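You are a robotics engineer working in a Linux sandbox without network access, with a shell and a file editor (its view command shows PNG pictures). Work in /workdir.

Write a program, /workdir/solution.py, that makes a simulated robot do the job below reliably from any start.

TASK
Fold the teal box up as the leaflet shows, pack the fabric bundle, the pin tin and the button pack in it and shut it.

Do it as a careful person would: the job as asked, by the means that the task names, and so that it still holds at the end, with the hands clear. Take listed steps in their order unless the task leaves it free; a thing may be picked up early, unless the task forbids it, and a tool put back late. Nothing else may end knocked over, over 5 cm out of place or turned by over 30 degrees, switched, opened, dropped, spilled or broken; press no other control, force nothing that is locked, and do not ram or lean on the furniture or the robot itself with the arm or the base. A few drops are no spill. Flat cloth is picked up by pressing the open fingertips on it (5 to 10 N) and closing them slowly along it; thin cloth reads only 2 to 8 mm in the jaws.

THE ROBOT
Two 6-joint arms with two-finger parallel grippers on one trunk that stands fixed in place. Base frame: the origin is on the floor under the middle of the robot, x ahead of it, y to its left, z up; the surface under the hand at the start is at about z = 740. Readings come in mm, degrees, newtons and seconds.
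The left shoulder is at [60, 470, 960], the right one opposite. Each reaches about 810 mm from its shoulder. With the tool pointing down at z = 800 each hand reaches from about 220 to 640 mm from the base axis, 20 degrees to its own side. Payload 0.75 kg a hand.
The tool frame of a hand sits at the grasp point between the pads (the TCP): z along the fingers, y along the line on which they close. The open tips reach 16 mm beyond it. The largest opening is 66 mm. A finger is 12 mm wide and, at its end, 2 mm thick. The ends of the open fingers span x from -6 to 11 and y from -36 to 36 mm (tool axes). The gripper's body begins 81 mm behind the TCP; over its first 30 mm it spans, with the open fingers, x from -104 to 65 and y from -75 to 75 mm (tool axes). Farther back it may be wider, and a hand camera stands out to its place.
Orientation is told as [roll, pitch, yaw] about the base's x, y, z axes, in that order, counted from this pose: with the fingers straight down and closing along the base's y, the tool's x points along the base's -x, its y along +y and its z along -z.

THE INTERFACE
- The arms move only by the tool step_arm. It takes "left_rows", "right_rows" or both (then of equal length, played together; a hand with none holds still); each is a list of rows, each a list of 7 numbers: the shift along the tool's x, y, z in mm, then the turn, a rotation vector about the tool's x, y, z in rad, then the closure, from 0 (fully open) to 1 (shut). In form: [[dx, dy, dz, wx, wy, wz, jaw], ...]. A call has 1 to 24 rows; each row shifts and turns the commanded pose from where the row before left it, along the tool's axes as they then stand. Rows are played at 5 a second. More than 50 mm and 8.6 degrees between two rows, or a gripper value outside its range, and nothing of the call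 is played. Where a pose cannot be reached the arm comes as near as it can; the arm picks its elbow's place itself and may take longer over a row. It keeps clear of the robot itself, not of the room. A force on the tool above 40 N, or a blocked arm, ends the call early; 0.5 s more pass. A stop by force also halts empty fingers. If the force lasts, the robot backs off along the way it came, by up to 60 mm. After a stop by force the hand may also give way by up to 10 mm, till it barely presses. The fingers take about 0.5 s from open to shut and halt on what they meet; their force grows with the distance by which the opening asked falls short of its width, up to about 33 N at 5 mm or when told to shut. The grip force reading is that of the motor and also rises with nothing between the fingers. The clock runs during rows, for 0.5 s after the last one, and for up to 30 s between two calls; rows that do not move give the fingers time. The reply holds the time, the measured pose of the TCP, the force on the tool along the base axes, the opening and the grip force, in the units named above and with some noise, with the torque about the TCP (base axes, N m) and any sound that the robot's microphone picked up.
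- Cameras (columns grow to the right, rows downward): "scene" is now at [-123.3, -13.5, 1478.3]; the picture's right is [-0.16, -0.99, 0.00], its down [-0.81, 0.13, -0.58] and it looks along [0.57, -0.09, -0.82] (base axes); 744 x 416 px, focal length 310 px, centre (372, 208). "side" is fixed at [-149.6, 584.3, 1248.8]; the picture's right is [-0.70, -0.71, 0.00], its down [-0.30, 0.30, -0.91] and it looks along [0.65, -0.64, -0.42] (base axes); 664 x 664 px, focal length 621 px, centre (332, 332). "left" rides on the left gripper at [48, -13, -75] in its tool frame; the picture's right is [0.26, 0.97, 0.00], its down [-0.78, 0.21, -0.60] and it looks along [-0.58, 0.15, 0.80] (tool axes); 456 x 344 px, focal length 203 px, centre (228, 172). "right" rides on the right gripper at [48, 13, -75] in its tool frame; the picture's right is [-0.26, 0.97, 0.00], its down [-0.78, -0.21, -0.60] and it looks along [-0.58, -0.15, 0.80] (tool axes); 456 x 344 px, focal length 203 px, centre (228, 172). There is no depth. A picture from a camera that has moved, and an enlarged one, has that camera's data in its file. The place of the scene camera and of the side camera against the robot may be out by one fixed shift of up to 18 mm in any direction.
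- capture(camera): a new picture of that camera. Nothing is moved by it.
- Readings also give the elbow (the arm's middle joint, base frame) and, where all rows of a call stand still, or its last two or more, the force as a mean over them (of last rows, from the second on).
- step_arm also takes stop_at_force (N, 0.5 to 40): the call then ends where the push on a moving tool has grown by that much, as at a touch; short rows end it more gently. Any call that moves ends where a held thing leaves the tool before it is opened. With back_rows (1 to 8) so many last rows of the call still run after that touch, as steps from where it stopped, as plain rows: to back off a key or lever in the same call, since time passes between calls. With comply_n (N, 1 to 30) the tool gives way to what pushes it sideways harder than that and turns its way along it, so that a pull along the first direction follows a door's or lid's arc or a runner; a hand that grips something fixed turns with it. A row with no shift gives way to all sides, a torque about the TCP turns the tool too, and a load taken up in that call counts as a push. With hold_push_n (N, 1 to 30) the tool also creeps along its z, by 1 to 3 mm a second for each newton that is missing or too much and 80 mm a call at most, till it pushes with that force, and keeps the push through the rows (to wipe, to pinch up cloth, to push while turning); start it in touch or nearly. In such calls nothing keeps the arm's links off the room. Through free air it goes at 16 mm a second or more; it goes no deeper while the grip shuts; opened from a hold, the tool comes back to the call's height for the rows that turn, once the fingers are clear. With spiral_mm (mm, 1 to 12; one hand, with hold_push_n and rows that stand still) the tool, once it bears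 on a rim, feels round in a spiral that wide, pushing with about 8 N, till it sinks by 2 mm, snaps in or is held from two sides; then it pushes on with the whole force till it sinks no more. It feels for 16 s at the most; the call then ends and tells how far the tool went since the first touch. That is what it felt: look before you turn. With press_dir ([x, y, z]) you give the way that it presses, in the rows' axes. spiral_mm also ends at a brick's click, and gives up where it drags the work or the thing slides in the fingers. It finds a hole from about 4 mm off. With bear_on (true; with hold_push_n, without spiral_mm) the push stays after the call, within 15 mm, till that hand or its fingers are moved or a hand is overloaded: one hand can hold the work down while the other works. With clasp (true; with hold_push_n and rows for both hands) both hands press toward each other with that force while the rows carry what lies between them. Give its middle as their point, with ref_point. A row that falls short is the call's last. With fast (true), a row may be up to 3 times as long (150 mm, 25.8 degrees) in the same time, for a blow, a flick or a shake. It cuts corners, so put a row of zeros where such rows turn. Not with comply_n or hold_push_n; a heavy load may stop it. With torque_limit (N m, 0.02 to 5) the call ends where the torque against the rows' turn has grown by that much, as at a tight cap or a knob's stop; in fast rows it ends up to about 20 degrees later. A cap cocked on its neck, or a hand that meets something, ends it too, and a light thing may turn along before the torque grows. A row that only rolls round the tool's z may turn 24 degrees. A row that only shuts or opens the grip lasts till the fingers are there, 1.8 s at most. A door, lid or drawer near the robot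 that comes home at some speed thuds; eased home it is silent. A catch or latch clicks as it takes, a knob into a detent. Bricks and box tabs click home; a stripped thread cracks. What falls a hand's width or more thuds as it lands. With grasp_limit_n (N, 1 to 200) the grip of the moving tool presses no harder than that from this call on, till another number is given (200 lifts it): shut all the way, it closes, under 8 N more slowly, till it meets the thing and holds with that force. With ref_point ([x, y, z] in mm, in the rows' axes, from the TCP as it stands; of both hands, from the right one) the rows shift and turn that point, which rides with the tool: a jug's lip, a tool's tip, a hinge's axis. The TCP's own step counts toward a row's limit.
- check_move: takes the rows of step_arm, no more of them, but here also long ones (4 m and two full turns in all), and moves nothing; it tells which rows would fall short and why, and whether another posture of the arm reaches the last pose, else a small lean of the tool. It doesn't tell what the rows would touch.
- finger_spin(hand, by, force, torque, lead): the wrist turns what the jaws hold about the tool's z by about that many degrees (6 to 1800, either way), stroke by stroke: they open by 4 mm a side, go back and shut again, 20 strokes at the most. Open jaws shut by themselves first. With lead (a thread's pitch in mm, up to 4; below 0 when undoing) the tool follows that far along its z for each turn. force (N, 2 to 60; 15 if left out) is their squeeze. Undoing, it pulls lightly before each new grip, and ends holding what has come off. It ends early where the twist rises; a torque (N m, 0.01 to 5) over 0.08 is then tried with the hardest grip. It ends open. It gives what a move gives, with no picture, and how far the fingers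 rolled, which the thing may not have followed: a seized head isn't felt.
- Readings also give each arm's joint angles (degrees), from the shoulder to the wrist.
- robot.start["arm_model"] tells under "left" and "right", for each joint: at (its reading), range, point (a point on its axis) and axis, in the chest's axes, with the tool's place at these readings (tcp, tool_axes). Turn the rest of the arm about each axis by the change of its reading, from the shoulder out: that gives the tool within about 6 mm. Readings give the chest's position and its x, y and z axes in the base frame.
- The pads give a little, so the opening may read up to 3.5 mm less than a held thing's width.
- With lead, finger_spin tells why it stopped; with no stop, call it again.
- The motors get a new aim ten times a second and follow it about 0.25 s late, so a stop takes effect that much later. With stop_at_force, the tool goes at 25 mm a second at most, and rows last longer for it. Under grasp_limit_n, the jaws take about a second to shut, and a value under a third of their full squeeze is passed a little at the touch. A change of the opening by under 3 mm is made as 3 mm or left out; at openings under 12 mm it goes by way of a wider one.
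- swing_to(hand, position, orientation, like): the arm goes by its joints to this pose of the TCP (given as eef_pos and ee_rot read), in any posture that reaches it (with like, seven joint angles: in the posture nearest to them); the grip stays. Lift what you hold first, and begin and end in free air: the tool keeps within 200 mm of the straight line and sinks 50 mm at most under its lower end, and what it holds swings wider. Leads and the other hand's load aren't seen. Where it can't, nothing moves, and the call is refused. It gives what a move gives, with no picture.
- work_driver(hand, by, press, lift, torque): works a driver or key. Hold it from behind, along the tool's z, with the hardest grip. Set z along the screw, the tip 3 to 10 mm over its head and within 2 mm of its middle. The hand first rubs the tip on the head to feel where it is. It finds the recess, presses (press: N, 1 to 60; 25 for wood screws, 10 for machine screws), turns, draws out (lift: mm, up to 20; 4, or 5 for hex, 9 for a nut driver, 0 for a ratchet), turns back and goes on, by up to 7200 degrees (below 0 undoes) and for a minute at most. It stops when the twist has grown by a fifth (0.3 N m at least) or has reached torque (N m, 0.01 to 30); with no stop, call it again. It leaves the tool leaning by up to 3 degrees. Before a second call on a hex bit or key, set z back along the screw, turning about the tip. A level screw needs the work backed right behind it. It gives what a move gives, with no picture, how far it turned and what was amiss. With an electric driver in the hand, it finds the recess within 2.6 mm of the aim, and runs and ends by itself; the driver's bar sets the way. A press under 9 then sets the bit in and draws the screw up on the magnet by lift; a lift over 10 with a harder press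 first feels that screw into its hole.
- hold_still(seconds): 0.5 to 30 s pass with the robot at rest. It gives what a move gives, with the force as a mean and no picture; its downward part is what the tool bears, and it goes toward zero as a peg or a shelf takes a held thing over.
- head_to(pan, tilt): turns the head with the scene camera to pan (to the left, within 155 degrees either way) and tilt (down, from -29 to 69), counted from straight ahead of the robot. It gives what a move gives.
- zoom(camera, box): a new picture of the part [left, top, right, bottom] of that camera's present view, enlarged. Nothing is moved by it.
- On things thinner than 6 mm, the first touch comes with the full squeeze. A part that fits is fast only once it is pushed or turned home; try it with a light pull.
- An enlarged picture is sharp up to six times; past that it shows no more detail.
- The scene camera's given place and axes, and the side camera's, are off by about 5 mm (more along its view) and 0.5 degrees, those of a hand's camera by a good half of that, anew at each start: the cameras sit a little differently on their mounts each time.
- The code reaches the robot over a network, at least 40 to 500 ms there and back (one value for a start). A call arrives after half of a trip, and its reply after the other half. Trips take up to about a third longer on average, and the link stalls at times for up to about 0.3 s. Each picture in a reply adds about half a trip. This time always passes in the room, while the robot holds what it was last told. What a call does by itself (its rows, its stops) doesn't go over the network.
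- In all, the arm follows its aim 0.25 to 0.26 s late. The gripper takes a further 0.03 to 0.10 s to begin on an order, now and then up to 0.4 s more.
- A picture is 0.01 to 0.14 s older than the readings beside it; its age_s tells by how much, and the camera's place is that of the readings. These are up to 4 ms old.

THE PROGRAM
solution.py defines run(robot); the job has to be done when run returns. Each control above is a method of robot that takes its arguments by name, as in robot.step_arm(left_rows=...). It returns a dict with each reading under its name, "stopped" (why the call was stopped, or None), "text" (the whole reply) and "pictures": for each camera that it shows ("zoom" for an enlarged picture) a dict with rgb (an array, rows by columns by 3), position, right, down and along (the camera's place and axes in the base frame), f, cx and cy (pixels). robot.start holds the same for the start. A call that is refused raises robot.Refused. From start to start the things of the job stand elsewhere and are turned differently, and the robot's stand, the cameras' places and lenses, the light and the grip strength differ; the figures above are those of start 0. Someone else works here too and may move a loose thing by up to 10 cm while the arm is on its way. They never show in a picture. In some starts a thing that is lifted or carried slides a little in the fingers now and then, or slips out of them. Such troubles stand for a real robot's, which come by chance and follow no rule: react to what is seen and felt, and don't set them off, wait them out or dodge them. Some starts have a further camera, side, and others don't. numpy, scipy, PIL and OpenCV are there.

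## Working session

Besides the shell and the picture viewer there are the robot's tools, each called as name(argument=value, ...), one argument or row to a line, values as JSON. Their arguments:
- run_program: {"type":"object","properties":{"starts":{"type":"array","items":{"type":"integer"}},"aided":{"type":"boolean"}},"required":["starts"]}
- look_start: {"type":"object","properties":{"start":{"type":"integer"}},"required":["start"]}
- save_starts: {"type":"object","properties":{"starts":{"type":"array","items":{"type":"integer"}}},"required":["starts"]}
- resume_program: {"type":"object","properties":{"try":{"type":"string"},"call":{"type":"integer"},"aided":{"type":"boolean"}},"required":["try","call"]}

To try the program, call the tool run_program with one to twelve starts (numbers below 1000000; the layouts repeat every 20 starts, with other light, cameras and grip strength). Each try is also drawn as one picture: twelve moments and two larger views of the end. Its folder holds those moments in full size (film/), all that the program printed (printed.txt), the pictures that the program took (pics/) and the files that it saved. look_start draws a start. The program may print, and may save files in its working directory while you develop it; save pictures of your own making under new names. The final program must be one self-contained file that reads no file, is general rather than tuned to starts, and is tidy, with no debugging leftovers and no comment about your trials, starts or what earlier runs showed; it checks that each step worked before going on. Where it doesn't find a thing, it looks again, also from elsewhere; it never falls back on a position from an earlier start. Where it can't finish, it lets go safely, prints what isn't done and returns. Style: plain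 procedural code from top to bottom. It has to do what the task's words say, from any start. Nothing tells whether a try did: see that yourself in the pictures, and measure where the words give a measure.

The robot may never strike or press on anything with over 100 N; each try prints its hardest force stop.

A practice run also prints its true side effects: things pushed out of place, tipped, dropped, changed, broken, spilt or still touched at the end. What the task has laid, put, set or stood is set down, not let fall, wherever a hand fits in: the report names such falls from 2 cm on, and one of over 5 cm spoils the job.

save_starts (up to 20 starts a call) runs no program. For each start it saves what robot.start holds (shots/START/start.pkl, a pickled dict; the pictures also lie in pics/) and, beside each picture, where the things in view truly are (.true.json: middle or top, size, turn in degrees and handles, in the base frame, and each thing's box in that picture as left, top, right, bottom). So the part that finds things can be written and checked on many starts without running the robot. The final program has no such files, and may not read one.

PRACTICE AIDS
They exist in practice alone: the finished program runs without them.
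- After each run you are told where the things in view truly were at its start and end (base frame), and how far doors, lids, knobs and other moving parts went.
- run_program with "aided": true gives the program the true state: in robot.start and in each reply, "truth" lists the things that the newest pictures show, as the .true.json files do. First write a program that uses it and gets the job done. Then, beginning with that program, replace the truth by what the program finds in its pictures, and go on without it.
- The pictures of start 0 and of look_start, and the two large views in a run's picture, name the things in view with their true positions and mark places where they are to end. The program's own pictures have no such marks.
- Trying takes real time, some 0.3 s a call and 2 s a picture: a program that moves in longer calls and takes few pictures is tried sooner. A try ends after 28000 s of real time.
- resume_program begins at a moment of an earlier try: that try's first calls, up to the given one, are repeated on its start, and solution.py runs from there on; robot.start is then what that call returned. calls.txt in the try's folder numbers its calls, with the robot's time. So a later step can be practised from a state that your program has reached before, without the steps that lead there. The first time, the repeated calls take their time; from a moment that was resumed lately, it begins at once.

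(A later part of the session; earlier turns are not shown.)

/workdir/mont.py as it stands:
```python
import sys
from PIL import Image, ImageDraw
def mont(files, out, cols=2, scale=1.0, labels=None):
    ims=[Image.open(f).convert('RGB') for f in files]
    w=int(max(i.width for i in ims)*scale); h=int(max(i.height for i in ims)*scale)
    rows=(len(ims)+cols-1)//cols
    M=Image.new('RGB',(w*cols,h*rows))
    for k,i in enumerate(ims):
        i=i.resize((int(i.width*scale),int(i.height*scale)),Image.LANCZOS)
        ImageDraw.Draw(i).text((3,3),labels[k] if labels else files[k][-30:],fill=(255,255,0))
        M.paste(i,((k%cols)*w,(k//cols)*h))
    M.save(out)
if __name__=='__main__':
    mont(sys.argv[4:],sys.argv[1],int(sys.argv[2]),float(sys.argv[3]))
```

```bash
cd /workdir && cat dev/e33.py dev/lidx.py dev/dbg.py
```

```text
def on_lid(back,lid,x,l,n=0):
    return W(*on_panel('lid',{'back':back,'lid':lid},(x,137.4+l,1.5+n)))
def lid_tool(rise,skew=0,roll=0):
    up,face=Dv(0,cosd(rise),sind(rise)),Dv(0,-sind(rise),cosd(rise))
    return turn(up*np.radians(roll))@axes(-cosd(skew)*up-sind(skew)*Dv(1,0,0),face)
def BL(d=(40,20)): return d if 'FAKE' in globals() else (ang('back wall'),ang('lid'))
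def run(r):
    resume(r); let_up('left',15); look()
    pin=(*pin_station('left',0,35,0,-32)[:2],66)
    move(left=lifted(pin,8),within=2); hold_down('left',pin,20); look()
    b0,l0=BL((31,20))
    def s(b,lam,l=150,gap=0,T=0): return (on_lid(b,lam,0,l),lid_tool(b+lam,16),gap,T*Dv(0,cosd(b+lam),sind(b+lam)))
    move(right=s(b0,l0,225,50),within=3); move(right=[s(b0,l0,150,40),s(b0,l0,150,12)],speed=15,within=2)
    move(right=[s(b0,l0)]*3)
    move(right=[s(50,12,T=4),s(70,12,T=4),s(89,13,T=4)],speed=10); snap('up',half=280)
    note(robot.hold_still(seconds=4))
    move(right=[s(70,15),s(48,18),s(48,18,gap=50),s(42,18,gap=50)],speed=12); move(right=s(42,18,225,50),speed=20); look('rest')
    for sg in(1,-1):
        b,lam=BL()
        def w(th,gap,l=126,rho=32): return (on_lid(b,lam,sg*(77.2+rho*cosd(th)),l,rho*sind(th)),lid_tool(b+lam,sg*20*th/122,-sg*th),gap)
        def j(x,gap,behind,l=118): return (on_lid(b,lam,sg*x,l,-1.5-behind+gap/2),lid_tool(b+lam),gap)
        move(right=w(0,50,225,40),swing=True); move(right=[w(0,50,160,40),w(0,30)],within=2,speed=25)
        move(right=[w(0,0)]*4,grasp_limit_n=8)
        move(right=[w(th,0) for th in(30,60,90,122)],speed=6)
        note(robot.hold_still(seconds=2))
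        move(right=[w(100,0),w(82,0),w(77,20),w(72,20),w(72,20,165)],grasp_limit_n=200,speed=15); look('rel')
        b,lam=BL()
        move(right=[w(40,20,175,50),j(130,46,17,170),j(125,46,17)],within=2,speed=20,swivel=8)
        F=Dv(-sg*1.5,0,0)
        move(right=[(*j(100,46,17),F),(*j(75,44,14),F)],speed=6)
        move(right=[(*j(48,36,2),F),j(44,22,0),j(44,22,0)],speed=6); snap('',half=280)
        note(robot.hold_still(seconds=4))
        move(right=[j(50,40,0),j(55,62,6),j(55,62,6,225)],speed=20); look('wing')
    checkpoint()
    b,lam=BL()
    def f(th,gap,rho=26): return (on_lid(b,lam,0,163.4+rho*cosd(th),rho*sind(th)),lid_tool(b+lam+th,15+25*(th/120)**2),gap)
    move(right=[f(0,50,70),f(0,30)],within=2,speed=20)
    move(right=[f(0,0)]*4,grasp_limit_n=8)
    move(right=[f(th,0) for th in(30,60,90,120)],speed=6); snap('',half=280)
    note(robot.hold_still(seconds=4))
    move(right=[f(95,0),f(78,0),f(73,20),f(68,24),f(68,24,70)],grasp_limit_n=200,speed=15); look('rel')
    checkpoint()
    move(right=(goal('right')[0]+[0,0,30],*goal('right')[1:3])); move(right=rest_station('right'),swing=True,speed=45)
    let_up('left',80); look()
    Rl=tool_on_box(0,-45,(0,-1,0))
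    move(left=(W(0,-115,95),Rl,0),swing=True); move(left=[(W(0,-100,44),Rl,0),(W(0,-90.5,44),Rl,0)],within=1,speed=15)
    b,lam=BL()
    def rt(p,e,gap=0,F=0): return (*finger_at(p,tool_on_box(0,90-e,(0,-1,0)),gap,Dv(0,0,-1)),Dv(0,-F,0))
    s1=rt(on_lid(b,lam,0,60,-14),16)
    move(right=(s1[0]+Dv(0,130,60),*s1[1:3]),swing=True); move(right=[(s1[0]+Dv(0,70,0),*s1[1:3]),s1],within=3)
    move(right=[rt(on_lid(45,28,0,42,-1.5),20,0,.5)],speed=7)
    move(right=[rt(on_lid(65,28,0,12,-1.5),26,0,.8),rt(W(0,92,44),30,0,1.2),rt(W(0,89,40),30,0,1.5)],speed=6); show('90'); snap('',half=200)
    def cr(phi,F=1.5,z=36,gap=64):
        e=np.degrees(np.arccos((1.5-1.5*sind(phi)+(52.4-z)*cosd(phi))/gap))-phi
        return rt(W(0,88.5,z),e,gap,F)
    for phi in(60,48,38,28):
        move(right=cr(phi),speed=6,swivel=3)
    look(); checkpoint()
    def fl(phi,th,out=0,F=0,rho=25):
        a={'back':90,'lid':90-phi,'flap':th}
        return (W(*on_panel('flap',a,(0,300.8+rho,-out-1))),tool_on_box(0,-50,(0,-1,0)),0,Dv(0,F*cosd(20),-F*sind(20)))
    move(right=cr(28,0.3)); move(left=[(W(0,-120,70),Rl,0),(W(0,-125,130),Rl,0)]); look('free'); move(left=fl(28,68,12),within=1.5)
    move(right=[cr(28,.3),cr(28,1.5),cr(28,2),cr(28,2)],left=[fl(28,68),fl(28,75,F=1.5),fl(26,92,F=2),fl(24,108,F=2)],speed=4); show('in'); snap('',half=200)
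    move(right=[cr(14,2)],left=[fl(12,104,F=2)],speed=4,swivel=2); show('down'); snap('',half=200); sound()
    checkpoint()
    move(right=[cr(10,.5)],left=[(W(0,-100,85),*fl(12,104)[1:3])],speed=8); snap('left off',half=200)
    Rp=tool_on_box(0,-25,(0,-1,0))
    move(left=[(W(0,-90,130),Rp,0),(W(0,-55,110),Rp,0)])
    move(left=[(W(0,-60,58),Rp,0,np.array([0,0,-1.]))],speed=5); show('press','left'); snap('',half=200); sound()
    move(left=[(W(0,-60,55),Rp,0,np.array([0,0,-10.]))],speed=5); show('press','left'); snap('',half=200); sound()
    p,R=tip('right'); move(right=(p+Dv(0,50,60),R,64)); let_up('left',90); look('free')
    note(robot.hold_still(seconds=20)); look('wait')
    checkpoint()
def on_lid(back,lid,x,l,n=0):
    return W(*on_panel('lid',{'back':back,'lid':lid},(x,137.4+l,1.5+n)))
def lid_tool(rise,skew=0,roll=0):
    up,face=Dv(0,cosd(rise),sind(rise)),Dv(0,-sind(rise),cosd(rise))
    return turn(up*np.radians(roll))@axes(-cosd(skew)*up-sind(skew)*Dv(1,0,0),face)
def BL(d=(30,24)): return d if 'FAKE' in globals() else (ang('back wall'),ang('lid'))
import pickle
np.set_printoptions(precision=1, suppress=True, linewidth=200)
CAL={13:{'right':([-0.82,0.11,0.07,3.3,3.66,-0.91],[14.62,-2.97,2.17],[-4.2,-1.8,0,0,0,0]),'left':([-0.22,0.08,-0.1,1.75,1.08,1.04],[0.87,-2.68,-1.63],[0.9,-2.3,-1.5,0,0,0])}}
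def setcal(n):
    for h,(o,s,m) in CAL[n].items(): state[h].update(offset=np.radians(o),shift=np.array(s,float),mount=np.array(m,float))
def dproj(pic,P):
    d=np.array(P,float)-pic['position']; z=d@pic['along']
    return np.stack([pic['cx']+pic['f']*(d@pic['right'])/z,pic['cy']+pic['f']*(d@pic['down'])/z],-1)
TRUE={}
def snap(tag,P=None,half=130,cam='scene',names=None):
    P=state['box'][0] if P is None else P
    if cam in HANDS: r=robot.capture(camera=cam)
    else:
        if cam not in state.setdefault('dcam',{}):
            state['dcam'][cam]=robot.start['pictures'][cam] if cam in robot.start.get('pictures',{}) else robot.capture(camera=cam)['pictures'][cam]
        pic=state['dcam'][cam]; u,v=dproj(pic,P); H,W=pic['rgb'].shape[:2]
        s=half*pic['f']/np.linalg.norm(np.array(P)-pic['position'])
        r=robot.zoom(camera=cam,box=[int(max(0,u-s*W/H)),int(max(0,v-s)),int(min(W,u+s*W/H)),int(min(H,v+s))])
    out=[]
    for t in r.get('truth',[]):
        TRUE[t['name']]=t
        if t['name']=='teal box': out.insert(0,f"box {t['centre']} y{t['yaw']} t{t['tilt']}")
        elif 'now' in t and abs(t['now'])>1: out.append(''.join(w[0] for w in t['name'].split()[2:]).upper()+f"={t['now']:.0f}")
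    print(f"[{NC[0]}] {tag}:",*out)
    return r
def truebox():
    t=TRUE['teal box']; state['box']=(np.array([*t['centre'][:2],740.]),rz(np.radians(t['yaw'])))
def show(tag,*hs):
    c,B=state.get('box',(np.zeros(3),np.eye(3)))
    for h in hs or HANDS:
        p,R=tip(h); g=goal(h)
        print(f"[{NC[0]}] {tag} {h[0]} p={B.T@(p-c)} e={B.T@(p-g[0])} r={np.degrees(B.T@turn_of(R@g[1].T))} F={B.T@np.array(state['reply'][h+'_wrist_force'])} w={state['reply'][h+'_width']}/{state['reply'][h+'_grip_force']}", *[l for l in state['reply']['text'].split('\n') if 'sound' in l or 'click' in l or 'heard' in l])
NC=[0]
class Counting:
    def __init__(s,r): s.r=r; s.start=r.start; s.Refused=r.Refused
    def __getattr__(s,k):
        f=getattr(s.r,k)
        def g(**kw):
            o=f(**kw); NC[0]+=1; return o
        return g
def checkpoint():
    pickle.dump({k:v for k,v in state.items() if k not in('outline',) and not k.startswith('_')},open(f'ck{NC[0]}.pkl','wb')); print('CHECKPOINT',NC[0])
def W(*p): return state['box'][0]+state['box'][1]@np.array(p,float)
def Dv(*p): return state['box'][1]@np.array(p,float)
def look(tag=''):
    snap(tag,half=200); truebox()
def sound(): print('   snd',[l[-80:] for l in state['reply']['text'].split('\n') if any(w in l.lower() for w in('sound','click','hear','micro'))],{k:v for k,v in state['reply'].items() if not k.startswith(('left','right','chest','head','t','pic','stop'))})
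def ang(n): return TRUE['teal box '+n]['now']
```

resume_program(
  try="041_start7",
  call=393,
  aided=true,
)

```text
start 7: the program crashed; ended at 873 s after 87 calls; force stops 1, the hardest at 40 N; side effects: kit box front is still touched; kit box back is still touched; picture: runs/049_start7/film.png
truly, at the start (base frame, mm): teal box middle [336.0, -103.0, 741.0], turned -126.0 degrees; fabric bundle middle [247.0, 299.0, 749.0], turned 159.0 degrees; teal box inside top [337.0, -104.0, 743.0], turned -126.0 degrees; pin tin middle [349.0, 299.0, 749.0], turned 171.0 degrees; button pack middle [464.0, 263.0, 749.0], turned 75.0 degrees; teal box front wall middle [245.0, -37.0, 741.0], turned to -0.0 degrees (shut 90.0, open 0.0); teal box left front ear middle [308.0, 50.0, 741.0], turned to -0.0 degrees (shut 90.0, open 0.0); teal box wall top middle [222.0, -20.0, 741.0], turned to -0.0 degrees (shut 90.0, open 0.0); teal box inner wall middle [199.0, -3.0, 741.0], turned to -0.0 degrees (shut 90.0, open 0.0); teal box left side middle [399.0, -17.0, 741.0], turned to -0.0 degrees (shut 90.0, open 0.0); teal box right front ear middle [182.0, -123.0, 741.0], turned to -0.0 degrees (shut 90.0, open 0.0); teal box right side middle [272.0, -190.0, 741.0], turned to -0.0 degrees (shut 90.0, open 0.0); teal box back wall middle [426.0, -169.0, 741.0], turned to -0.0 degrees (shut 90.0, open 0.0); teal box left back ear middle [489.0, -83.0, 741.0], turned to 0.0 degrees (shut 90.0, open 0.0); thread cone middle [595.0, 615.0, 771.0], turned -90.0 degrees; teal box right back ear middle [362.0, -255.0, 741.0], turned to 0.0 degrees (shut 90.0, open 0.0)
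truly, at the end (base frame, mm): teal box middle [417.0, 37.0, 764.0], turned -174.0 degrees; fabric bundle middle [247.0, 299.0, 749.0], turned 159.0 degrees; pin tin middle [349.0, 299.0, 749.0], turned 171.0 degrees; button pack middle [464.0, 263.0, 749.0], turned 75.0 degrees; teal box wall top middle [407.0, 130.0, 792.0], turned to 80.3 degrees (shut 90.0, open 0.0); teal box front wall middle [408.0, 127.0, 766.0], turned to 89.5 degrees (shut 90.0, open 0.0); teal box inner wall middle [408.0, 120.0, 769.0], turned to 98.8 degrees (shut 90.0, open 0.0); teal box back wall middle [425.0, -40.0, 811.0], turned to 90.5 degrees (shut 90.0, open 0.0); teal box right back ear middle [372.0, -42.0, 811.0], turned to 90.0 degrees (shut 90.0, open 0.0); teal box left side middle [498.0, 52.0, 789.0], turned to 88.7 degrees (shut 90.0, open 0.0); teal box lid middle [418.0, 26.0, 892.0], turned to 31.2 degrees (shut 90.0, open 0.0); teal box right side middle [335.0, 35.0, 789.0], turned to 88.7 degrees (shut 90.0, open 0.0); teal box left lid wing middle [495.0, 50.0, 879.0], turned to 85.5 degrees (shut 90.0, open 0.0); teal box lid flap middle [410.0, 104.0, 939.0], turned to 66.7 degrees (shut 90.0, open 0.0); teal box right lid wing middle [340.0, 34.0, 879.0], turned to 89.6 degrees (shut 90.0, open 0.0); leaflet middle [749.0, -164.0, 873.0], turned -91.0 degrees
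truly, parts that move: teal box front wall turns from 90 (shut) to 0 (open) degrees: -0 at the start, -0 to 90.5 on the way, 89.5 at the end; teal box left front ear turns from 90 (shut) to 0 (open) degrees: -0 at the start, -0 to -0 on the way, -0 at the end; teal box wall top turns from 90 (shut) to 0 (open) degrees: -0 at the start, -0 to 80.3 on the way, 80.3 at the end; teal box inner wall turns from 90 (shut) to 0 (open) degrees: -0 at the start, -0 to 98.8 on the way, 98.8 at the end; teal box left side turns from 90 (shut) to 0 (open) degrees: -0 at the start, -0 to 88.7 on the way, 88.7 at the end; teal box right front ear turns from 90 (shut) to 0 (open) degrees: -0 at the start, -0 to -0 on the way, -0 at the end; teal box right side turns from 90 (shut) to 0 (open) degrees: -0 at the start, -0 to 88.7 on the way, 88.7 at the end; teal box back wall turns from 90 (shut) to 0 (open) degrees: -0 at the start, -0 to 90.9 on the way, 90.5 at the end
LW=1
[402] : box [400.0, 17.0, 741.0] y-178.0 t0 RBE=83 BW=31 LBE=83 RS=89 LS=89 IW=99 FW=90 WT=80 L=20 RLW=1
[411] up: box [400.0, 18.0, 741.0] y-178.0 t0 BW=84 RBE=89 LBE=89 RS=89 L=20 LS=89 IW=99 FW=90 WT=80 RLW=1
[415] rest: box [400.0, 18.0, 741.0] y-178.0 t0 RBE=85 BW=39 LBE=84 RS=89 LS=89 IW=99 FW=90 WT=80 L=21 RLW=1
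[423] rel: box [400.0, 19.0, 741.0] y-178.0 t0 RBE=85 BW=39 LBE=84 RS=89 LS=89 RLW=67 IW=99 FW=90 WT=80 L=19
[429] : box [400.0, 20.0, 741.0] y-178.0 t0 RLW=155 L=26 RBE=84 BW=33 LBE=84 RS=89 LS=89 IW=99 FW=90 WT=80
[432] wing: box [400.0, 20.0, 741.0] y-178.0 t0 RBE=84 BW=33 LBE=83 RS=89 LS=89 IW=99 FW=90 WT=80 RLW=90 L=24
[441] rel: box [400.0, 20.0, 741.0] y-178.0 t0 RBE=82 LBE=82 BW=27 RS=89 LS=89 LLW=67 IW=99 FW=90 WT=80 L=25
[448] : box [400.0, 19.0, 741.0] y-179.0 t0 LLW=148 L=22 LF=-6 RBE=82 RS=89 LBE=82 BW=28 LS=89 IW=99 FW=90 WT=80
[451] wing: box [400.0, 19.0, 741.0] y-179.0 t0 RBE=82 RS=89 LBE=82 BW=28 LS=89 IW=99 FW=90 WT=80 LLW=86 L=22
CHECKPOINT 451
[455] : box [400.0, 19.0, 741.0] y-179.0 t0 LF=116 L=28 RBE=82 RS=89 LBE=82 BW=23 LS=89 RLW=90 IW=99 LLW=86 FW=90
[458] rel: box [400.0, 20.0, 741.0] y-179.0 t0 LF=67 RBE=82 RS=89 LBE=82 BW=26 LS=89 IW=99 FW=90 WT=80 L=26 RLW=90
CHECKPOINT 458
[462] : box [400.0, 20.0, 741.0] y-179.0 t0 RBE=82 LBE=82 RS=89 LS=89 BW=26 WT=80 IW=99 FW=90 L=26 RLW=90 LLW=86
[473] 90 l p=[ -1.6 -92.1  44. ] e=[-1.6 -1.6  0. ] r=[ 0.4 -0.3  0.5] F=[-1.4  0.5  3.1] w=0.0/25.5
[473] 90 r p=[ 3.6 87.  37.7] e=[ 3.6 -2.  -2.3] r=[ 0.2 -0.4  0.1] F=[8.3 7.6 5.8] w=0.0/25.4
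[474] : box [400.0, 23.0, 741.0] y-179.0 t0 WT=80 BW=87 FW=90 IW=99 RBE=89 LBE=89 L=32 RLW=90 LLW=86 LS=89 RS=89
[479] : box [409.0, 32.0, 767.0] y-176.0 t17 WT=80 FW=90 IW=99 BW=91 LBE=102 RBE=102 LS=89 RS=89 L=31 LLW=86 LF=67 RLW=90
CHECKPOINT 479
Traceback (most recent call last):
  File "solution.py", line 911, in run
    move(right=cr(28,0.3)); move(left=[(W(0,-120,70),Rl,0),(W(0,-125,130),Rl,0)]); look('free'); move(left=fl(28,68,12),within=1.5)
    ~~~~^^^^^^^^^^^^^^^^^^
  File "solution.py", line 330, in move
    raise Trouble(stopped)
<run_path>.Trouble: stopped in row 1 (right hand): the force on the tool passed its limit at 40 N (the readings are from after the stop); the commanded pose is now the measured one
```

```bash
cd /workdir && cat dev/look.py
```

```text
# ---------------------------------------------------------------- the blank and the cameras

CARD = 3.0
HALF_OUTLINE = [(0, -193), (27, -193), (29.3, -196.3), (60.3, -196.3), (63, -193), (75.7, -193), (78.6, -138.7), (83, -138.7),
                (83, -86.6), (85, -86.6), (85, -143), (120.3, -143), (130.3, -123), (130.3, -84), (132.5, -84), (132.5, 83.7),
                (130.3, 83.7), (130.3, 121.4), (120.3, 141.7), (85, 141.7), (85, 84), (81.5, 84), (81.5, 137.8), (77.2, 137.8),
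                (77.2, 143.6), (84, 145.2), (91.8, 149), (103.3, 161.3), (111.8, 175), (120, 191.6), (120, 277.4), (78, 293.8),
                (77.5, 301.5), (72.3, 301.5), (60.7, 343.8), (0, 343.8)]
SLOT = [(26.4, -82.4), (63.1, -82.4), (63.1, -77.8), (26.4, -77.8)]
MAP_CORNER = np.array([-240.0, -300.0])
MAP_SCALE = 3


def outline_map():
    """Signed distance to the flat blank's outline, on a grid in the blank's own frame."""
    inside = np.zeros((750 * MAP_SCALE, 480 * MAP_SCALE), np.uint8)
    for shape, value in ((HALF_OUTLINE, 1), (SLOT, 0)):
        for side in (1, -1):
            corners = (np.array(shape) * [side, 1] - MAP_CORNER) * MAP_SCALE
            cv2.fillPoly(inside, [np.round(corners * 16).astype(np.int32)], value, shift=4)
    return (cv2.distanceTransform(1 - inside, cv2.DIST_L2, 5) - cv2.distanceTransform(inside, cv2.DIST_L2, 5)) / MAP_SCALE


def off_outline(xy):
    grid = (xy - MAP_CORNER) * MAP_SCALE
    return ndimage.map_coordinates(state["outline"], [grid[..., 1], grid[..., 0]], order=1, mode="nearest")


def camera_pose(name, picture, q=None):
    """Place and axes (right, down, along) of a picture's camera, corrected by the calibration."""
    at = np.array(picture["position"], float)
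    A = Rotation.from_matrix(np.array([picture["right"], picture["down"], picture["along"]], float).T).as_matrix()
    if name == "scene":
        return at + state["scene"][:3], A @ turn(state["scene"][3:])
    q = state[name]["q"] if q is None else q
    _, _, told, T = chain(name, q)
    p, R = tip_pose(name, q)
    mount = state[name]["mount"]
    return p + R @ (T.T @ (at - told) + mount[:3] - TIP), R @ turn(mount[3:]) @ T.T @ A


def take(name, around=None, radius=None):
    """A picture with its calibrated camera; enlarged to the ball of `radius` about `around` if given."""
    if around is None:
        picture = robot.capture(camera=name)["pictures"][name]
        state[name + " view"] = dict(picture, q=state[name]["q"] if name in HANDS else None)
    else:
        whole = dict(state[name + " view"])
        whole["at"], whole["axes"] = camera_pose(name, whole, whole.get("q"))
        if name in HANDS:
            (p0, R0), (p1, R1) = tip_pose(name, whole["q"]), tip(name)
            whole["at"], whole["axes"] = p1 + R1 @ R0.T @ (whole["at"] - p0), R1 @ R0.T @ whole["axes"]
        height, width = whole["rgb"].shape[:2]
        half = min(max(radius * whole["f"] / np.linalg.norm(around - whole["at"]), height / 12), height / 2)
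        half = np.array([half * width / height, half])
        middle = np.clip(project(whole, around), half, [width, height] - half)
        picture = robot.zoom(camera=name, box=[int(x) for x in np.r_[middle - half, middle + half]])["pictures"]["zoom"]
    picture = dict(picture, name=name)
    picture["at"], picture["axes"] = camera_pose(name, picture)
    return picture


def project(picture, points):
    local = (np.asarray(points, float) - picture["at"]) @ picture["axes"]
    return local[..., :2] / local[..., 2:] * picture["f"] + [picture["cx"], picture["cy"]]


def sight_lines(picture, pixels):
    flat = (np.asarray(pixels, float) - [picture["cx"], picture["cy"]]) / picture["f"]
    return np.concatenate([flat, np.ones_like(flat[..., :1])], -1)


def on_level(picture, pixels, z):
    lines = sight_lines(picture, pixels) @ picture["axes"].T
    return picture["at"] + lines * (z - picture["at"][2]) / np.minimum(lines[..., 2:], -1e-3)


def teal_mask(picture):
    rgb = cv2.GaussianBlur(picture["rgb"].astype(np.float32), (0, 0), 0.7)
    r, g, b = np.moveaxis(rgb, 2, 0)
    return (((g + b) / 2 - r) / (rgb.mean(2) + 20) > 0.25) & (g > 0.85 * b) & (b > 0.7 * g), rgb


def blank_edge(picture):
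    """Sub-pixel points where the large teal patches border on something light."""
    mask, rgb = teal_mask(picture)
    count, labels, stats, _ = cv2.connectedComponentsWithStats(mask.astype(np.uint8))
    if count < 2:
        return np.zeros((0, 2)), mask
    mask = np.isin(labels, 1 + np.flatnonzero(stats[1:, 4] > 0.15 * stats[1:, 4].max()))
    contours, _ = cv2.findContours(mask.astype(np.uint8), cv2.RETR_LIST, cv2.CHAIN_APPROX_NONE)
    points = np.concatenate(contours)[:, 0]
    points = points[(points > 5).all(1) & (points < np.array(mask.shape[::-1]) - 6).all(1)]
    dy, dx = np.gradient(cv2.GaussianBlur(mask.astype(np.float32), (0, 0), 1.5))
    outward = -np.c_[dx[points[:, 1], points[:, 0]], dy[points[:, 1], points[:, 0]]]
    outward /= np.linalg.norm(outward, axis=1, keepdims=True) + 1e-9
    steps = np.arange(-4, 4.1, 0.5)
    across = points[:, None] + outward[:, None] * steps[:, None]
    r, g, b = (ndimage.map_coordinates(rgb[..., k], [across[..., 1], across[..., 0]], order=1) for k in range(3))
    teal = (g + b) / 2 - r
    clear = (r[:, -1] > 0.9 * g[:, 0]) & (teal[:, 0] - teal[:, -1] > 12)
    share = np.clip((teal - teal[:, -1:]) / np.maximum(teal[:, :1] - teal[:, -1:], 1), 0, 1)
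    return (points + outward * (steps[0] + 0.5 * (share.sum(1) - 0.5))[:, None])[clear] + 0.5, mask


def slope(function, x, step):
    return np.array([(function(x + d) - function(x - d)) / (2 * step) for d in np.eye(len(x)) * step]).T


def robust_fit(function, x, scales):
    for scale in scales:
        fit = least_squares(function, x, lambda x: slope(function, x, 0.3), loss="cauchy", f_scale=scale, max_nfev=30)
        x = fit.x
    return fit


def find_blank(picture):
    """Middle of the floor panel and turn (x, y, angle) of the flat blank, or None."""
    pixels, mask = blank_edge(picture)
    if len(pixels) < 150:
        return None
    edge = on_level(picture, pixels[::max(1, len(pixels) // 400)], TABLE + CARD)[:, :2]
    middle = np.median(on_level(picture, np.argwhere(mask)[::20, ::-1], TABLE + CARD)[:, :2], 0)

    def misses(x):
        return off_outline((edge - x[:2]) @ rz(x[2] / 200)[:2, :2])

    guesses = [np.r_[middle + [dx, dy] - rz(a)[:2, 1] * 70, a * 200]
               for a in np.radians(np.arange(0, 360, 6)) for dx in range(-60, 61, 20) for dy in range(-60, 61, 20)]
    guesses.sort(key=lambda x: np.minimum(np.abs(misses(x)), 15).mean())
    fit = min((robust_fit(misses, x, (8, 2)) for x in guesses[:5]), key=lambda fit: fit.cost)
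    return fit.x / [1, 1, 200] if np.mean(np.abs(fit.fun) < 8) > 0.7 else None


def blank_frame(place):
    return np.array([place[0], place[1], TABLE]), rz(place[2])


def camera_over_blank(picture, place):
    """The camera's pose in the blank's frame, from the outline, with its weights; None if unclear."""
    pixels, _ = blank_edge(picture)
    if len(pixels) < 120:
        return None
    lines = sight_lines(picture, pixels[::max(1, len(pixels) // 500)])
    origin, B = blank_frame(place)
    at, A = B.T @ (picture["at"] - origin), B.T @ picture["axes"]

    def misses(x):
        rays = lines @ (turn(x[3:] / 200) @ A).T
        depth = (CARD - at[2] - x[2]) / np.minimum(rays[:, 2], -0.05)
        return np.r_[off_outline((at + x[:3] + rays * depth[:, None])[:, :2]) * picture["f"] / depth, 0.03 * x]

    for start in [np.zeros(6)] + list(np.eye(6)[3:] * 20) + list(np.eye(6)[3:] * -20):
        fit = robust_fit(misses, start, (10, 3, 0.7))
        if np.mean(np.abs(fit.fun[:-6]) < 1.2) > 0.78:
            spread = 4 * np.linalg.inv(fit.jac.T @ fit.jac) + 0.09 * np.eye(6)
            return at + fit.x[:3], turn(fit.x[3:] / 200) @ A, np.linalg.cholesky(np.linalg.inv(spread)).T
    return None


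def set_calibration(x):
    """Unpacks the calibration numbers, each in units of its expected size."""
    state["scene"] = x[:6] * np.r_[[12] * 3, [0.009] * 3]
    for hand, y in zip(HANDS, x[6:36].reshape(2, 15)):
        offset = y[:6] * np.radians([1, 0.4, 0.4, 4, 4, 5])
        ahead = np.radians([0, 10, 110, 0, 60, 0])
        shift = chain(hand, ahead)[2] - chain(hand, ahead + offset)[2] + 2.5 * y[6:9]
        state[hand].update(offset=offset, shift=shift, mount=y[9:] * np.r_[[3] * 3, [0.005] * 3])


def fit_calibration(views, places):
    """Joint offsets, camera mounts and the blank's places that agree best with all views."""
    def misses(x):
        set_calibration(x[:36])
        out = [x[:36]]
        for name, picture, q, index, (at, A, weights) in views:
            origin, B = blank_frame(x[36:].reshape(-1, 3)[index] / [1, 1, 200])
            p, R = camera_pose(name, picture, q)
            out.append(weights @ np.r_[B.T @ (p - origin) - at, 200 * turn_of(B.T @ R @ A.T)])
        return np.concatenate(out)

    x = np.r_[state["calibration"], (np.array(places) * [1, 1, 200]).ravel()]
    fit = least_squares(misses, x, loss="soft_l1", f_scale=3, max_nfev=12)
    state["calibration"] = fit.x[:36]
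    set_calibration(fit.x[:36])
    return list(fit.x[36:].reshape(-1, 3) / [1, 1, 200]), np.sqrt(np.mean(fit.fun[36:] ** 2))


def rest_station(hand):
    return np.array([330.0, 400.0 if hand == "left" else -400.0, 980.0]), DOWN, OPENING


def look_for_blank():
    for _ in range(3):
        place = find_blank(take("scene"))
        if place is not None:
            origin, B = blank_frame(place)
            picture = take("scene", origin + B @ [0, 70, 0], 210)
            seen = camera_over_blank(picture, place)
            if seen:
                return place, picture, seen
        move(**{hand: (rest_station(hand)[0] + [-40, 100 if hand == "left" else -100, 0], DOWN, OPENING) for hand in HANDS})
    raise Trouble("the flat box isn't to be seen")


def survey_stations(hand, place):
    """Poses of varied lean and roll from which the hand's camera sees much of the blank's outline."""
    origin, B = blank_frame(place)
    side = 1 if hand == "left" else -1
    stations = []
    for out, across, roll, height, shift in ((10, 0, 0, 230, 0), (25, 25, -50, 150, -50), (15, 0, -115, 130, 40), (25, -25, -50, 110, 70),
                                             (10, -30, 0, 90, 0), (-5, 0, 50, 120, 60), (15, 0, 115, 110, -30), (30, 22, 50, 130, 0)):
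        target = origin + B @ [0, shift - 30 * side, 0]
        heading = np.arctan2(*(target - SHOULDER[hand])[1::-1])
        R = rz(heading) @ ry(np.radians(-out)) @ rx(np.radians(across)) @ DOWN @ rz(np.radians(roll) * side)
        view = R @ [-0.45, 0, 0.89]
        p = target + view * height / view[2]
        p[0] = max(p[0], 300)
        back = unit((SHOULDER[hand] - p) * [1, 1, 0])
        while np.linalg.norm(p - (HAND + TIP[2]) * R[:, 2] - SHOULDER[hand]) > 565:
            p = p + 10 * back
        if posture(hand, p, R) is not None:
            stations.append((p, R, OPENING))
    return stations


SPOT = np.array([405.0, -25.0, np.radians(195)])


def off_spot(place):
    return max(np.linalg.norm((place - SPOT)[:2]), 200 * abs(wrap(place[2] - SPOT[2])))


def drag_blank(place):
    """Presses on the blank with both hands and slides it toward the spot where it is folded."""
    origin, B = blank_frame(place)
    spots = [np.array([x, y, CARD]) for y in (-140, -100, -60, -20) for x in (0, -40, 40)]
    spots = [s for s in spots if (origin + B @ s)[0] > 300 and np.linalg.norm((origin + B @ s - SHOULDER["left"])[:2]) < 705]
    points = {"left": spots[0], "right": [-20, 220, CARD]} if spots else {"right": [0, 70, CARD]}
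    step = np.r_[(SPOT - place)[:2], wrap(SPOT[2] - place[2]) if spots else 0]

    def at(hand, share):
        origin, B = blank_frame(place + share * step)
        return origin + B @ points[hand]

    def tool(hand, share):
        p = at(hand, share)
        lean = next((a for a in range(10, 36, 5) if wrist_reach(hand, p, leaning(hand, p, a)) < 560), 35)
        return leaning(hand, p, lean)

    move(**{hand: (at(hand, 0) + [0, 0, 60], tool(hand, 0), 8) for hand in points}, swing=True, within=4)
    move(**{hand: (at(hand, 0) - [0, 0, 9], tool(hand, 0), 8) for hand in points}, speed=10)
    high = {hand: [0, 0, tip(hand)[0][2] - TABLE - CARD] for hand in points}
    push = np.array([0, 0, -4.0])
    move(**{hand: [(at(hand, s) + high[hand], tool(hand, s), 8, push) for s in np.linspace(0, 1, 4)] for hand in points}, speed=10)
    for _ in range(2):
        move(**{hand: (*goal(hand)[:3], goal(hand)[3] + np.clip(felt_force(hand), -2, 2) * [1, 1, 0, 0, 0, 0]) for hand in points})
    move(**{hand: [(tip(hand)[0] + [0, 0, z], tool(hand, 1), 8) for z in (10, 90)] for hand in points}, speed=20)
    move(**{hand: rest_station(hand) for hand in HANDS}, speed=45, swing=True)


def bring_to_spot(within):
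    for _ in range(4):
        place, picture, seen = look_for_blank()
        if off_spot(place) < within:
            return place, picture, seen
        drag_blank(place)
    raise Trouble("the flat box can't be slid to where both hands reach it")


def calibrate():
    """Finds the blank and, with it as the target, the true geometry of both arms and the cameras."""
    state["outline"] = outline_map()
    state["calibration"] = np.zeros(36)
    set_calibration(state["calibration"])
    move(**{hand: rest_station(hand) for hand in HANDS}, within=5)
    note(robot.head_to(pan=0, tilt=54))
    place, picture, seen = bring_to_spot(25)
    places, views = [place], [("scene", picture, None, 0, seen)]
    for hand in HANDS:
        for _ in range(3):
            found = []
            for station in survey_stations(hand, places[-1]):
                move(**{hand: station}, speed=45, within=50, swing=True)
                picture = take(hand)
                seen = camera_over_blank(picture, places[-1])
                if seen:
                    found.append((hand, picture, state[hand]["q"], len(places) - 1, seen))
                    if len(found) in (1, 3):
                        places, _ = fit_calibration(views + found, places)
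            move(**{hand: rest_station(hand)}, speed=45, swing=True)
            place, picture, seen = look_for_blank()
            if np.linalg.norm((place - places[-1])[:2]) < 4 and abs(wrap(place[2] - places[-1][2])) < 0.02 and len(found) >= 5:
                views += found
                break
            places.append(place)
            views.append(("scene", picture, None, len(places) - 1, seen))
        else:
            raise Trouble(f"the {hand} arm can't be calibrated")
        places, miss = fit_calibration(views, places)
    state["box"] = blank_frame(bring_to_spot(10)[0])
    return miss, len(views)
```

```bash
cd /workdir && cat dev/track.py dev/fold.py mk.py dev/fake.py
```

```text
# ---------------------------------------------------------------- the box as it is being folded

def mirrored(half):
    return half + [(-x, y) for x, y in reversed(half)]


# name: (panel it hangs on, a point of its crease, the way from the crease into the panel, outline), all on the flat blank
PANELS = {
    "floor": (None, None, None, mirrored([(81.5, -86.6), (81.5, 86.5)])),
    "front": ("floor", (0, -86.6), (0, -1), mirrored([(83, -137.8), (83, -86.6)])),
    "top": ("front", (0, -137.8), (0, -1), mirrored([(78.6, -144.4), (78.6, -137.8)])),
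    "inner": ("top", (0, -144.4), (0, -1), mirrored([(75.7, -193), (78.3, -144.4)])),
    "back": ("floor", (0, 86.5), (0, 1), mirrored([(81.5, 86.5), (81.5, 137.4)])),
    "lid": ("back", (0, 137.4), (0, 1), mirrored([(77.2, 137.4), (77.2, 300.8)])),
    "flap": ("lid", (0, 300.8), (0, 1), mirrored([(72.3, 300.8), (60.7, 343.8)])),
}
for sign, where in ((1, "near"), (-1, "far")):
    for name, parent, crease, way, corners in (
            ("side", "floor", (81.5, 0), (1, 0), [(81.5, -84), (132.5, -84), (132.5, 84), (81.5, 84)]),
            ("front ear", where + " side", (0, -83.2), (0, -1), [(85, -84), (85, -143), (120.3, -143), (130.3, -123), (130.3, -84)]),
            ("back ear", where + " side", (0, 83.2), (0, 1), [(85, 84), (130.3, 84), (130.3, 121.4), (120.3, 141.7), (85, 141.7)]),
            ("wing", "lid", (77.2, 0), (1, 0), [(77.2, 143.6), (91.8, 149), (111.8, 175), (120, 191.6), (120, 277.4), (77.2, 293.8)])):
        PANELS[f"{where} {name}"] = (parent, (sign * crease[0], crease[1]), (sign * way[0], way[1]), [(sign * x, y) for x, y in corners])


def panel_frame(name, angles):
    """Turn and shift that carry points of the flat blank to where the panel is, in the box's frame."""
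    parent, crease, way, _ = PANELS[name]
    if parent is None:
        return np.eye(3), np.zeros(3)
    R, shift = panel_frame(parent, angles)
    crease = np.r_[crease, CARD / 2]
    fold = turn(np.radians(angles.get(name, 0.0)) * np.array([way[1], -way[0], 0]))
    return R @ fold, shift + R @ (crease - fold @ crease)


def on_panel(name, angles, point):
    R, shift = panel_frame(name, angles)
    return np.asarray(point, float) @ R.T + shift

# ---------------------------------------------------------------- folding

SIDES = {1: "near", -1: "far"}
ENDS = {-1: "front", 1: "back"}
SIDE_HINGE = 81.5
WALL = 51.0
HOLD = 24.0


def on_box(*p):
    return state["box"][0] + state["box"][1] @ np.array(p, float)


def along_box(*v):
    return state["box"][1] @ np.array(v, float)


def tool_on_box(lean_x, lean_y, across):
    """Tool axes whose top leans toward the box's +x and +y by these angles; the fingers close along `across`."""
    return axes(along_box(-np.tan(np.radians(lean_x)), -np.tan(np.radians(lean_y)), -1), along_box(*across))


def lifted(station, by):
    return (station[0] + [0, 0, by], *station[1:3])


def hold_station(hand, x, y, lean=28, roll=0, gap=30):
    p = on_box(x, y, CARD)
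    return p + [0, 0, 5 * sind(lean)], leaning(hand, p, lean, roll), gap


def hold_down(hand, station, force=HOLD):
    move(**{hand: [station, (*station, np.array([0, 0, -force]))]}, speed=8)


def let_up(hand, by=80):
    p, R = tip(hand)
    move(**{hand: [(p, R, state[hand]["gap"]), (p + [0, 0, by], R, state[hand]["gap"])]}, speed=25)


def press_on(hand, most=14, within=1.5, tries=4):
    """Adds force until the fingertips reach their goal against a crease; False if they don't."""
    for _ in range(tries):
        if np.linalg.norm(tip(hand)[0] - goal(hand)[0]) < within:
            return True
        force = state[hand]["push"] + 0.9 * felt_force(hand)
        move(**{hand: [(*goal(hand)[:3], force * min(1, most / np.linalg.norm(force)))] * 2})
    return np.linalg.norm(tip(hand)[0] - goal(hand)[0]) < 2 * within


def finger_at(point, R, gap, outward, depth=0):
    """The station that has the inner face of the finger on the `outward` side at `point`, `depth` above its end."""
    side = np.sign(R[:, 1] @ outward)
    return point - side * R[:, 1] * (gap / 2 + 0.07 * depth) + depth * R[:, 2], R, gap


def facing(hand, p, R):
    """Of R and R rolled by half a turn, the one that keeps the wrist nearer to its middle."""
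    both = [R, R @ rz(np.pi)]
    postures = [posture(hand, p, R) for R in both]
    return both[int(np.argmin([9 if q is None else abs(q[5]) for q in postures]))]


def pin_station(hand, x, y, lean_x, lean_y, across=None, z=CARD):
    return on_box(x, y, z + 1.5), tool_on_box(lean_x, lean_y, across or (1 if hand == "left" else -1, 0, 0)), 6


def side_station(hand, side, angle, y, lean_y):
    """The outer finger against the side wall when that stands at `angle`."""
    R = tool_on_box(side * 10, lean_y, (-1, 0, 0))
    up = np.clip((angle - 70) / 20, 0, 1)
    point = on_box(*on_panel(SIDES[side] + " side", {SIDES[side] + " side": angle}, (side * (132.5 - 16 * up), y, 0)))
    push = along_box(-side * sind(max(angle, 60)), 0, cosd(max(angle, 60)))
    return (*finger_at(point, R, 30, along_box(side, 0, 0), 14 * (1 - up)), push)


def ear_station(hand, side, end, angle):
    """The outer finger low against an ear that is folded by `angle`."""
    ear = f"{SIDES[side]} {ENDS[end]} ear"
    R = tool_on_box(0 if end < 0 else 5, end * 22, (-1, 0, 0))
    point = on_box(*on_panel(ear, {SIDES[side] + " side": 86, ear: angle}, (side * 96, end * 125, 0)))
    point = point + along_box(0, end * 5 * min(angle / 20, 1), 0)
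    return (*finger_at(point, R, 30, along_box(side, 0, 0)), along_box(-side * cosd(angle), -end * sind(angle), 0) * 0.5)


def fold_ear(hand, side, end):
    first = ear_station(hand, side, end, 0)
    wide = finger_at(on_box(side * 114, end * 124, 17), first[1], 54, along_box(side, 0, 0))
    move(**{hand: lifted(wide, 48)}, within=3)
    move(**{hand: [wide, first] + [ear_station(hand, side, end, a) for a in (25, 50, 75, 100, 120, 138)]}, speed=7)
    note(robot.hold_still(seconds=5))
    move(**{hand: [ear_station(hand, side, end, a)[:3] for a in (105, 70)] + [lifted(ear_station(hand, side, end, 65), 60)]}, speed=15)
#!/usr/bin/env python3
"""mk.py exp.py [run call] : builds solution.py from dev parts; with run+call embeds that checkpoint (resume(r) restores it)"""
import sys,base64,glob,pickle,os,zlib
parts=[p for p in ('base','look','track','fold','pack') if os.path.exists(f'dev/{p}.py')]
s=''.join(open(f'dev/{p}.py').read() for p in parts)+open('dev/dbg.py').read()
if len(sys.argv)>2:
    f=glob.glob(f'runs/{sys.argv[2]}*/ck{sys.argv[3]}.pkl')[0]; st=pickle.load(open(f,'rb'))
    for k,v in list(st.items()):
        if k.endswith(' view'): st[k]=dict(v,rgb=v['rgb']*0)
    st.pop('dcam',None)
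    import numpy as np
    for h in('left','right'): st[h]['push']=np.r_[st[h]['push'],0,0,0][:6]
    s+=f'''
CK={base64.b64encode(zlib.compress(pickle.dumps(st)))!r}
def resume(r):
    global robot
    import base64,zlib
    robot=Counting(r); NC[0]={sys.argv[3]}; state.update(pickle.loads(zlib.decompress(base64.b64decode(CK)))); state['outline']=outline_map()
'''
    print(f)
open('solution.py','w').write(s+open(sys.argv[1]).read())
"""python3 dev/fake.py : dry run of solution.py's run() with perfect tracking; prints reach/singularity/clearance per move"""
import numpy as np, sys, traceback
from scipy.spatial import cKDTree
G={'__name__':'x'}; exec(open('/workdir/solution.py').read(),G); st=G['state']
def grid(*r): return np.stack(np.meshgrid(*[np.linspace(a,b,max(2,int(abs(b-a)/8)+1)) for a,b in r]),-1).reshape(-1,3)
BODY=np.vstack([grid((-32,28),(-75,75),(-97,-125)),grid((-110,-62),(-22,22),(-105,-150)),grid((-62,-30),(-12,12),(-110,-130)),grid((-30,30),(-32,32),(-125,-235))])
def cloud(h,q,gap):
    p,R=G['tip_pose'](h,q); pts=[BODY,grid((40,62),(-22,22),(-85,-110))]
    for s in np.arange(0,98,6):
        w=min(5+.37*s,29); a=gap/2+.07*s; b=gap/2+min(2+.45*s,29)
        for sg in(1,-1): pts.append(grid((-w,w),(sg*a,sg*b),(-s,-s)))
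    P=p+np.vstack(pts)@R.T
    e,w,_,_=G['chain'](h,q); F=e+np.linspace(0,1,12)[:,None]*(w-e)
    return np.vstack([P]+[F+d*30 for d in np.r_[np.eye(3),-np.eye(3)]])
n=[0]
def play(tracks,**o):
    L=len(next(iter(tracks.values()))); m={h:[999,0,9999,0,999] for h in tracks}; dm=999
    for k in range(L):
        for h,t in tracks.items():
            q,gap,push=t[k]; dq=np.degrees(np.abs(q-st[h]['goal']).max()); st[h].update(goal=q,q=q,gap=gap,push=push)
            p,R=G['tip_pose'](h,q); a=m[h]; a[0]=min(a[0],abs(np.degrees(q[4]))); a[1]=max(a[1],G['wrist_reach'](h,p,R)); a[3]=max(a[3],dq)
        if k%3==0 or k==L-1:
            C={h:cloud(h,st[h]['q'],st[h]['gap']) for h in G['HANDS']}
            dm=min(dm,cKDTree(C['left']).query(C['right'][::2])[0].min())
            for h in tracks:
                c=C[h]; m[h][2]=min(m[h][2],np.maximum(c[:,0]-180,c[:,2]-830).min()); m[h][4]=min(m[h][4],c[:len(BODY),2].min()-740)
    n[0]+=1+(L-1)//24
    f=[x for x in traceback.extract_stack() if x.filename=='<string>' and x.name not in('move','settle')]
    bad=dm<25 or any(a[0]<14 or a[1]>585 or a[2]<15 or a[3]>14 or a[4]<30 for a in m.values())
    if bad or '-v' in sys.argv: print('!' if bad else ' ',f[-1].name,f[-1].lineno,f'n{L} apart{dm:.0f}',*[f"| {h[0]} q4>{a[0]:.0f} reach{a[1]:.0f} plat{a[2]:.0f} dq{a[3]:.0f} body{a[4]:.0f} q={np.degrees(st[h]['q']).round().astype(int)}" for h,a in m.items()])
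class Rb:
    start={}; Refused=Exception
    def __getattr__(s,k): return lambda **kw: st['reply']
G['play']=play; G['FAKE']=True
for k in('snap','show','checkpoint','learn_friction','note','truebox','take','locate'): G[k]=lambda *a,**k:None
G['TRUE']=__import__('collections').defaultdict(lambda:{'now':20})
G['print']=lambda *a,**k:None
G['run'](Rb()); print('calls',n[0])
```

```bash
cd /workdir && ls runs/049_start7/pics | tail -20; tail -15 runs/049_start7/calls.txt | cut -c1-200
```

```text
492_zoom.json
492_zoom.png
495_zoom.json
495_zoom.png
505_zoom.json
505_zoom.png
512_zoom.json
512_zoom.png
515_zoom.json
515_zoom.png
519_zoom.json
519_zoom.png
522_zoom.json
522_zoom.png
526_zoom.json
526_zoom.png
539_zoom.json
539_zoom.png
544_zoom.json
544_zoom.png
466 853.4 s step_arm
467 854.4 s step_arm
468 855.4 s step_arm
469 859.1 s step_arm
470 860.9 s step_arm
471 861.9 s step_arm
472 863.9 s step_arm
473 866.7 s step_arm
474 866.7 s zoom
475 868.4 s step_arm
476 869.8 s step_arm
477 871.0 s step_arm
478 872.1 s step_arm
479 872.2 s zoom
480 873.2 s step_arm
```

View /workdir/runs/049_start7/film.png

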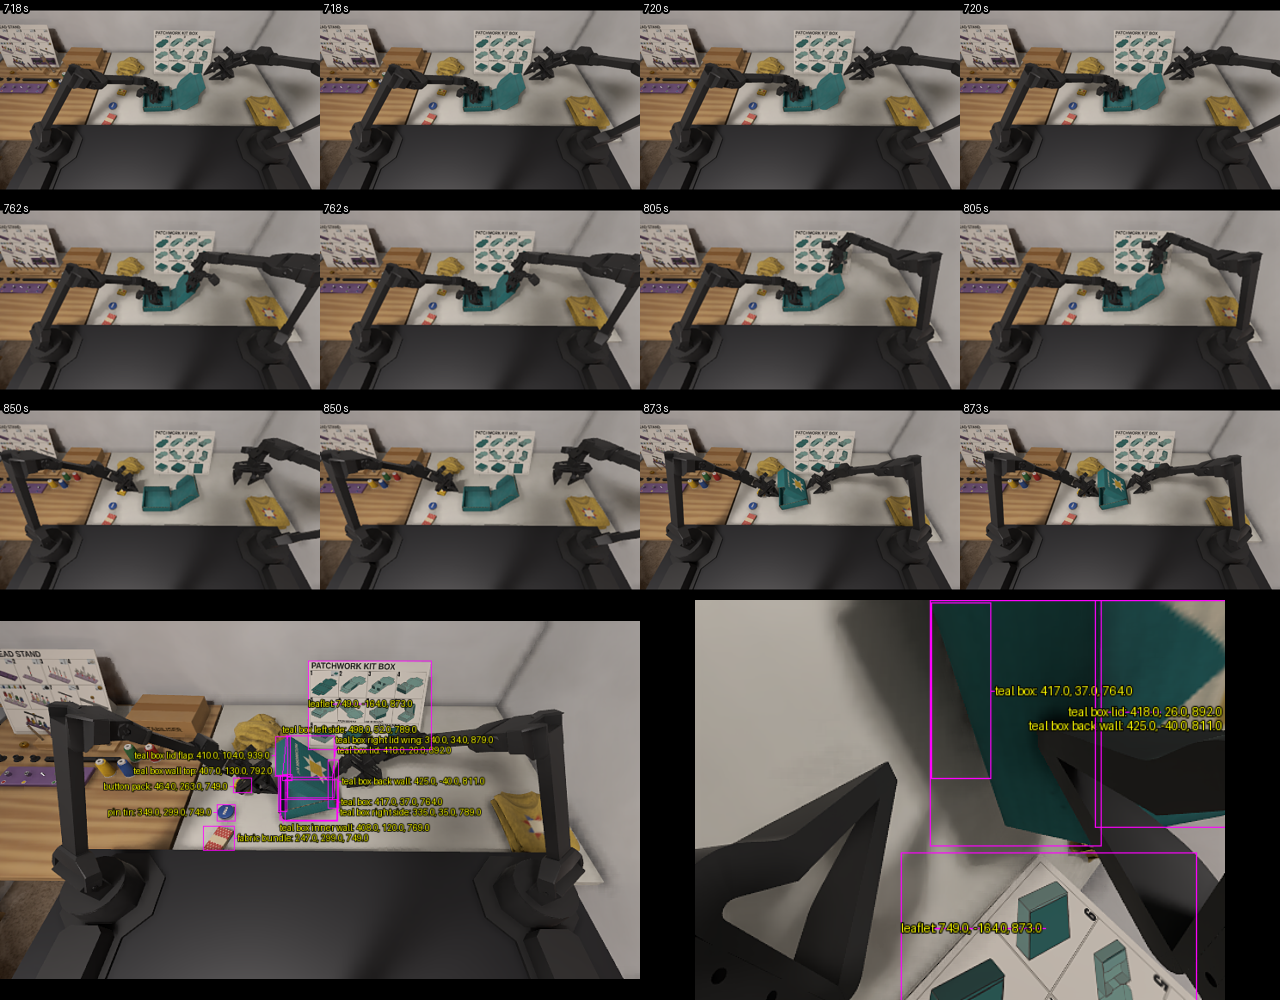

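```bash
cd /workdir && python3 mont.py /tmp/m.png 3 0.75 runs/049_start7/pics/{526,539,544}_zoom.png; ls runs/049_start7/film; ls runs/049_start7/pics | wc -l; ls runs/049_start7/pics | grep -v zoom | tail -8
```

```text
00_718s.png
01_718s.png
02_720s.png
03_720s.png
04_762s.png
05_762s.png
06_805s.png
07_805s.png
08_850s.png
09_850s.png
10_873s.png
11_873s.png
34
457_scene.json
457_scene.png
```

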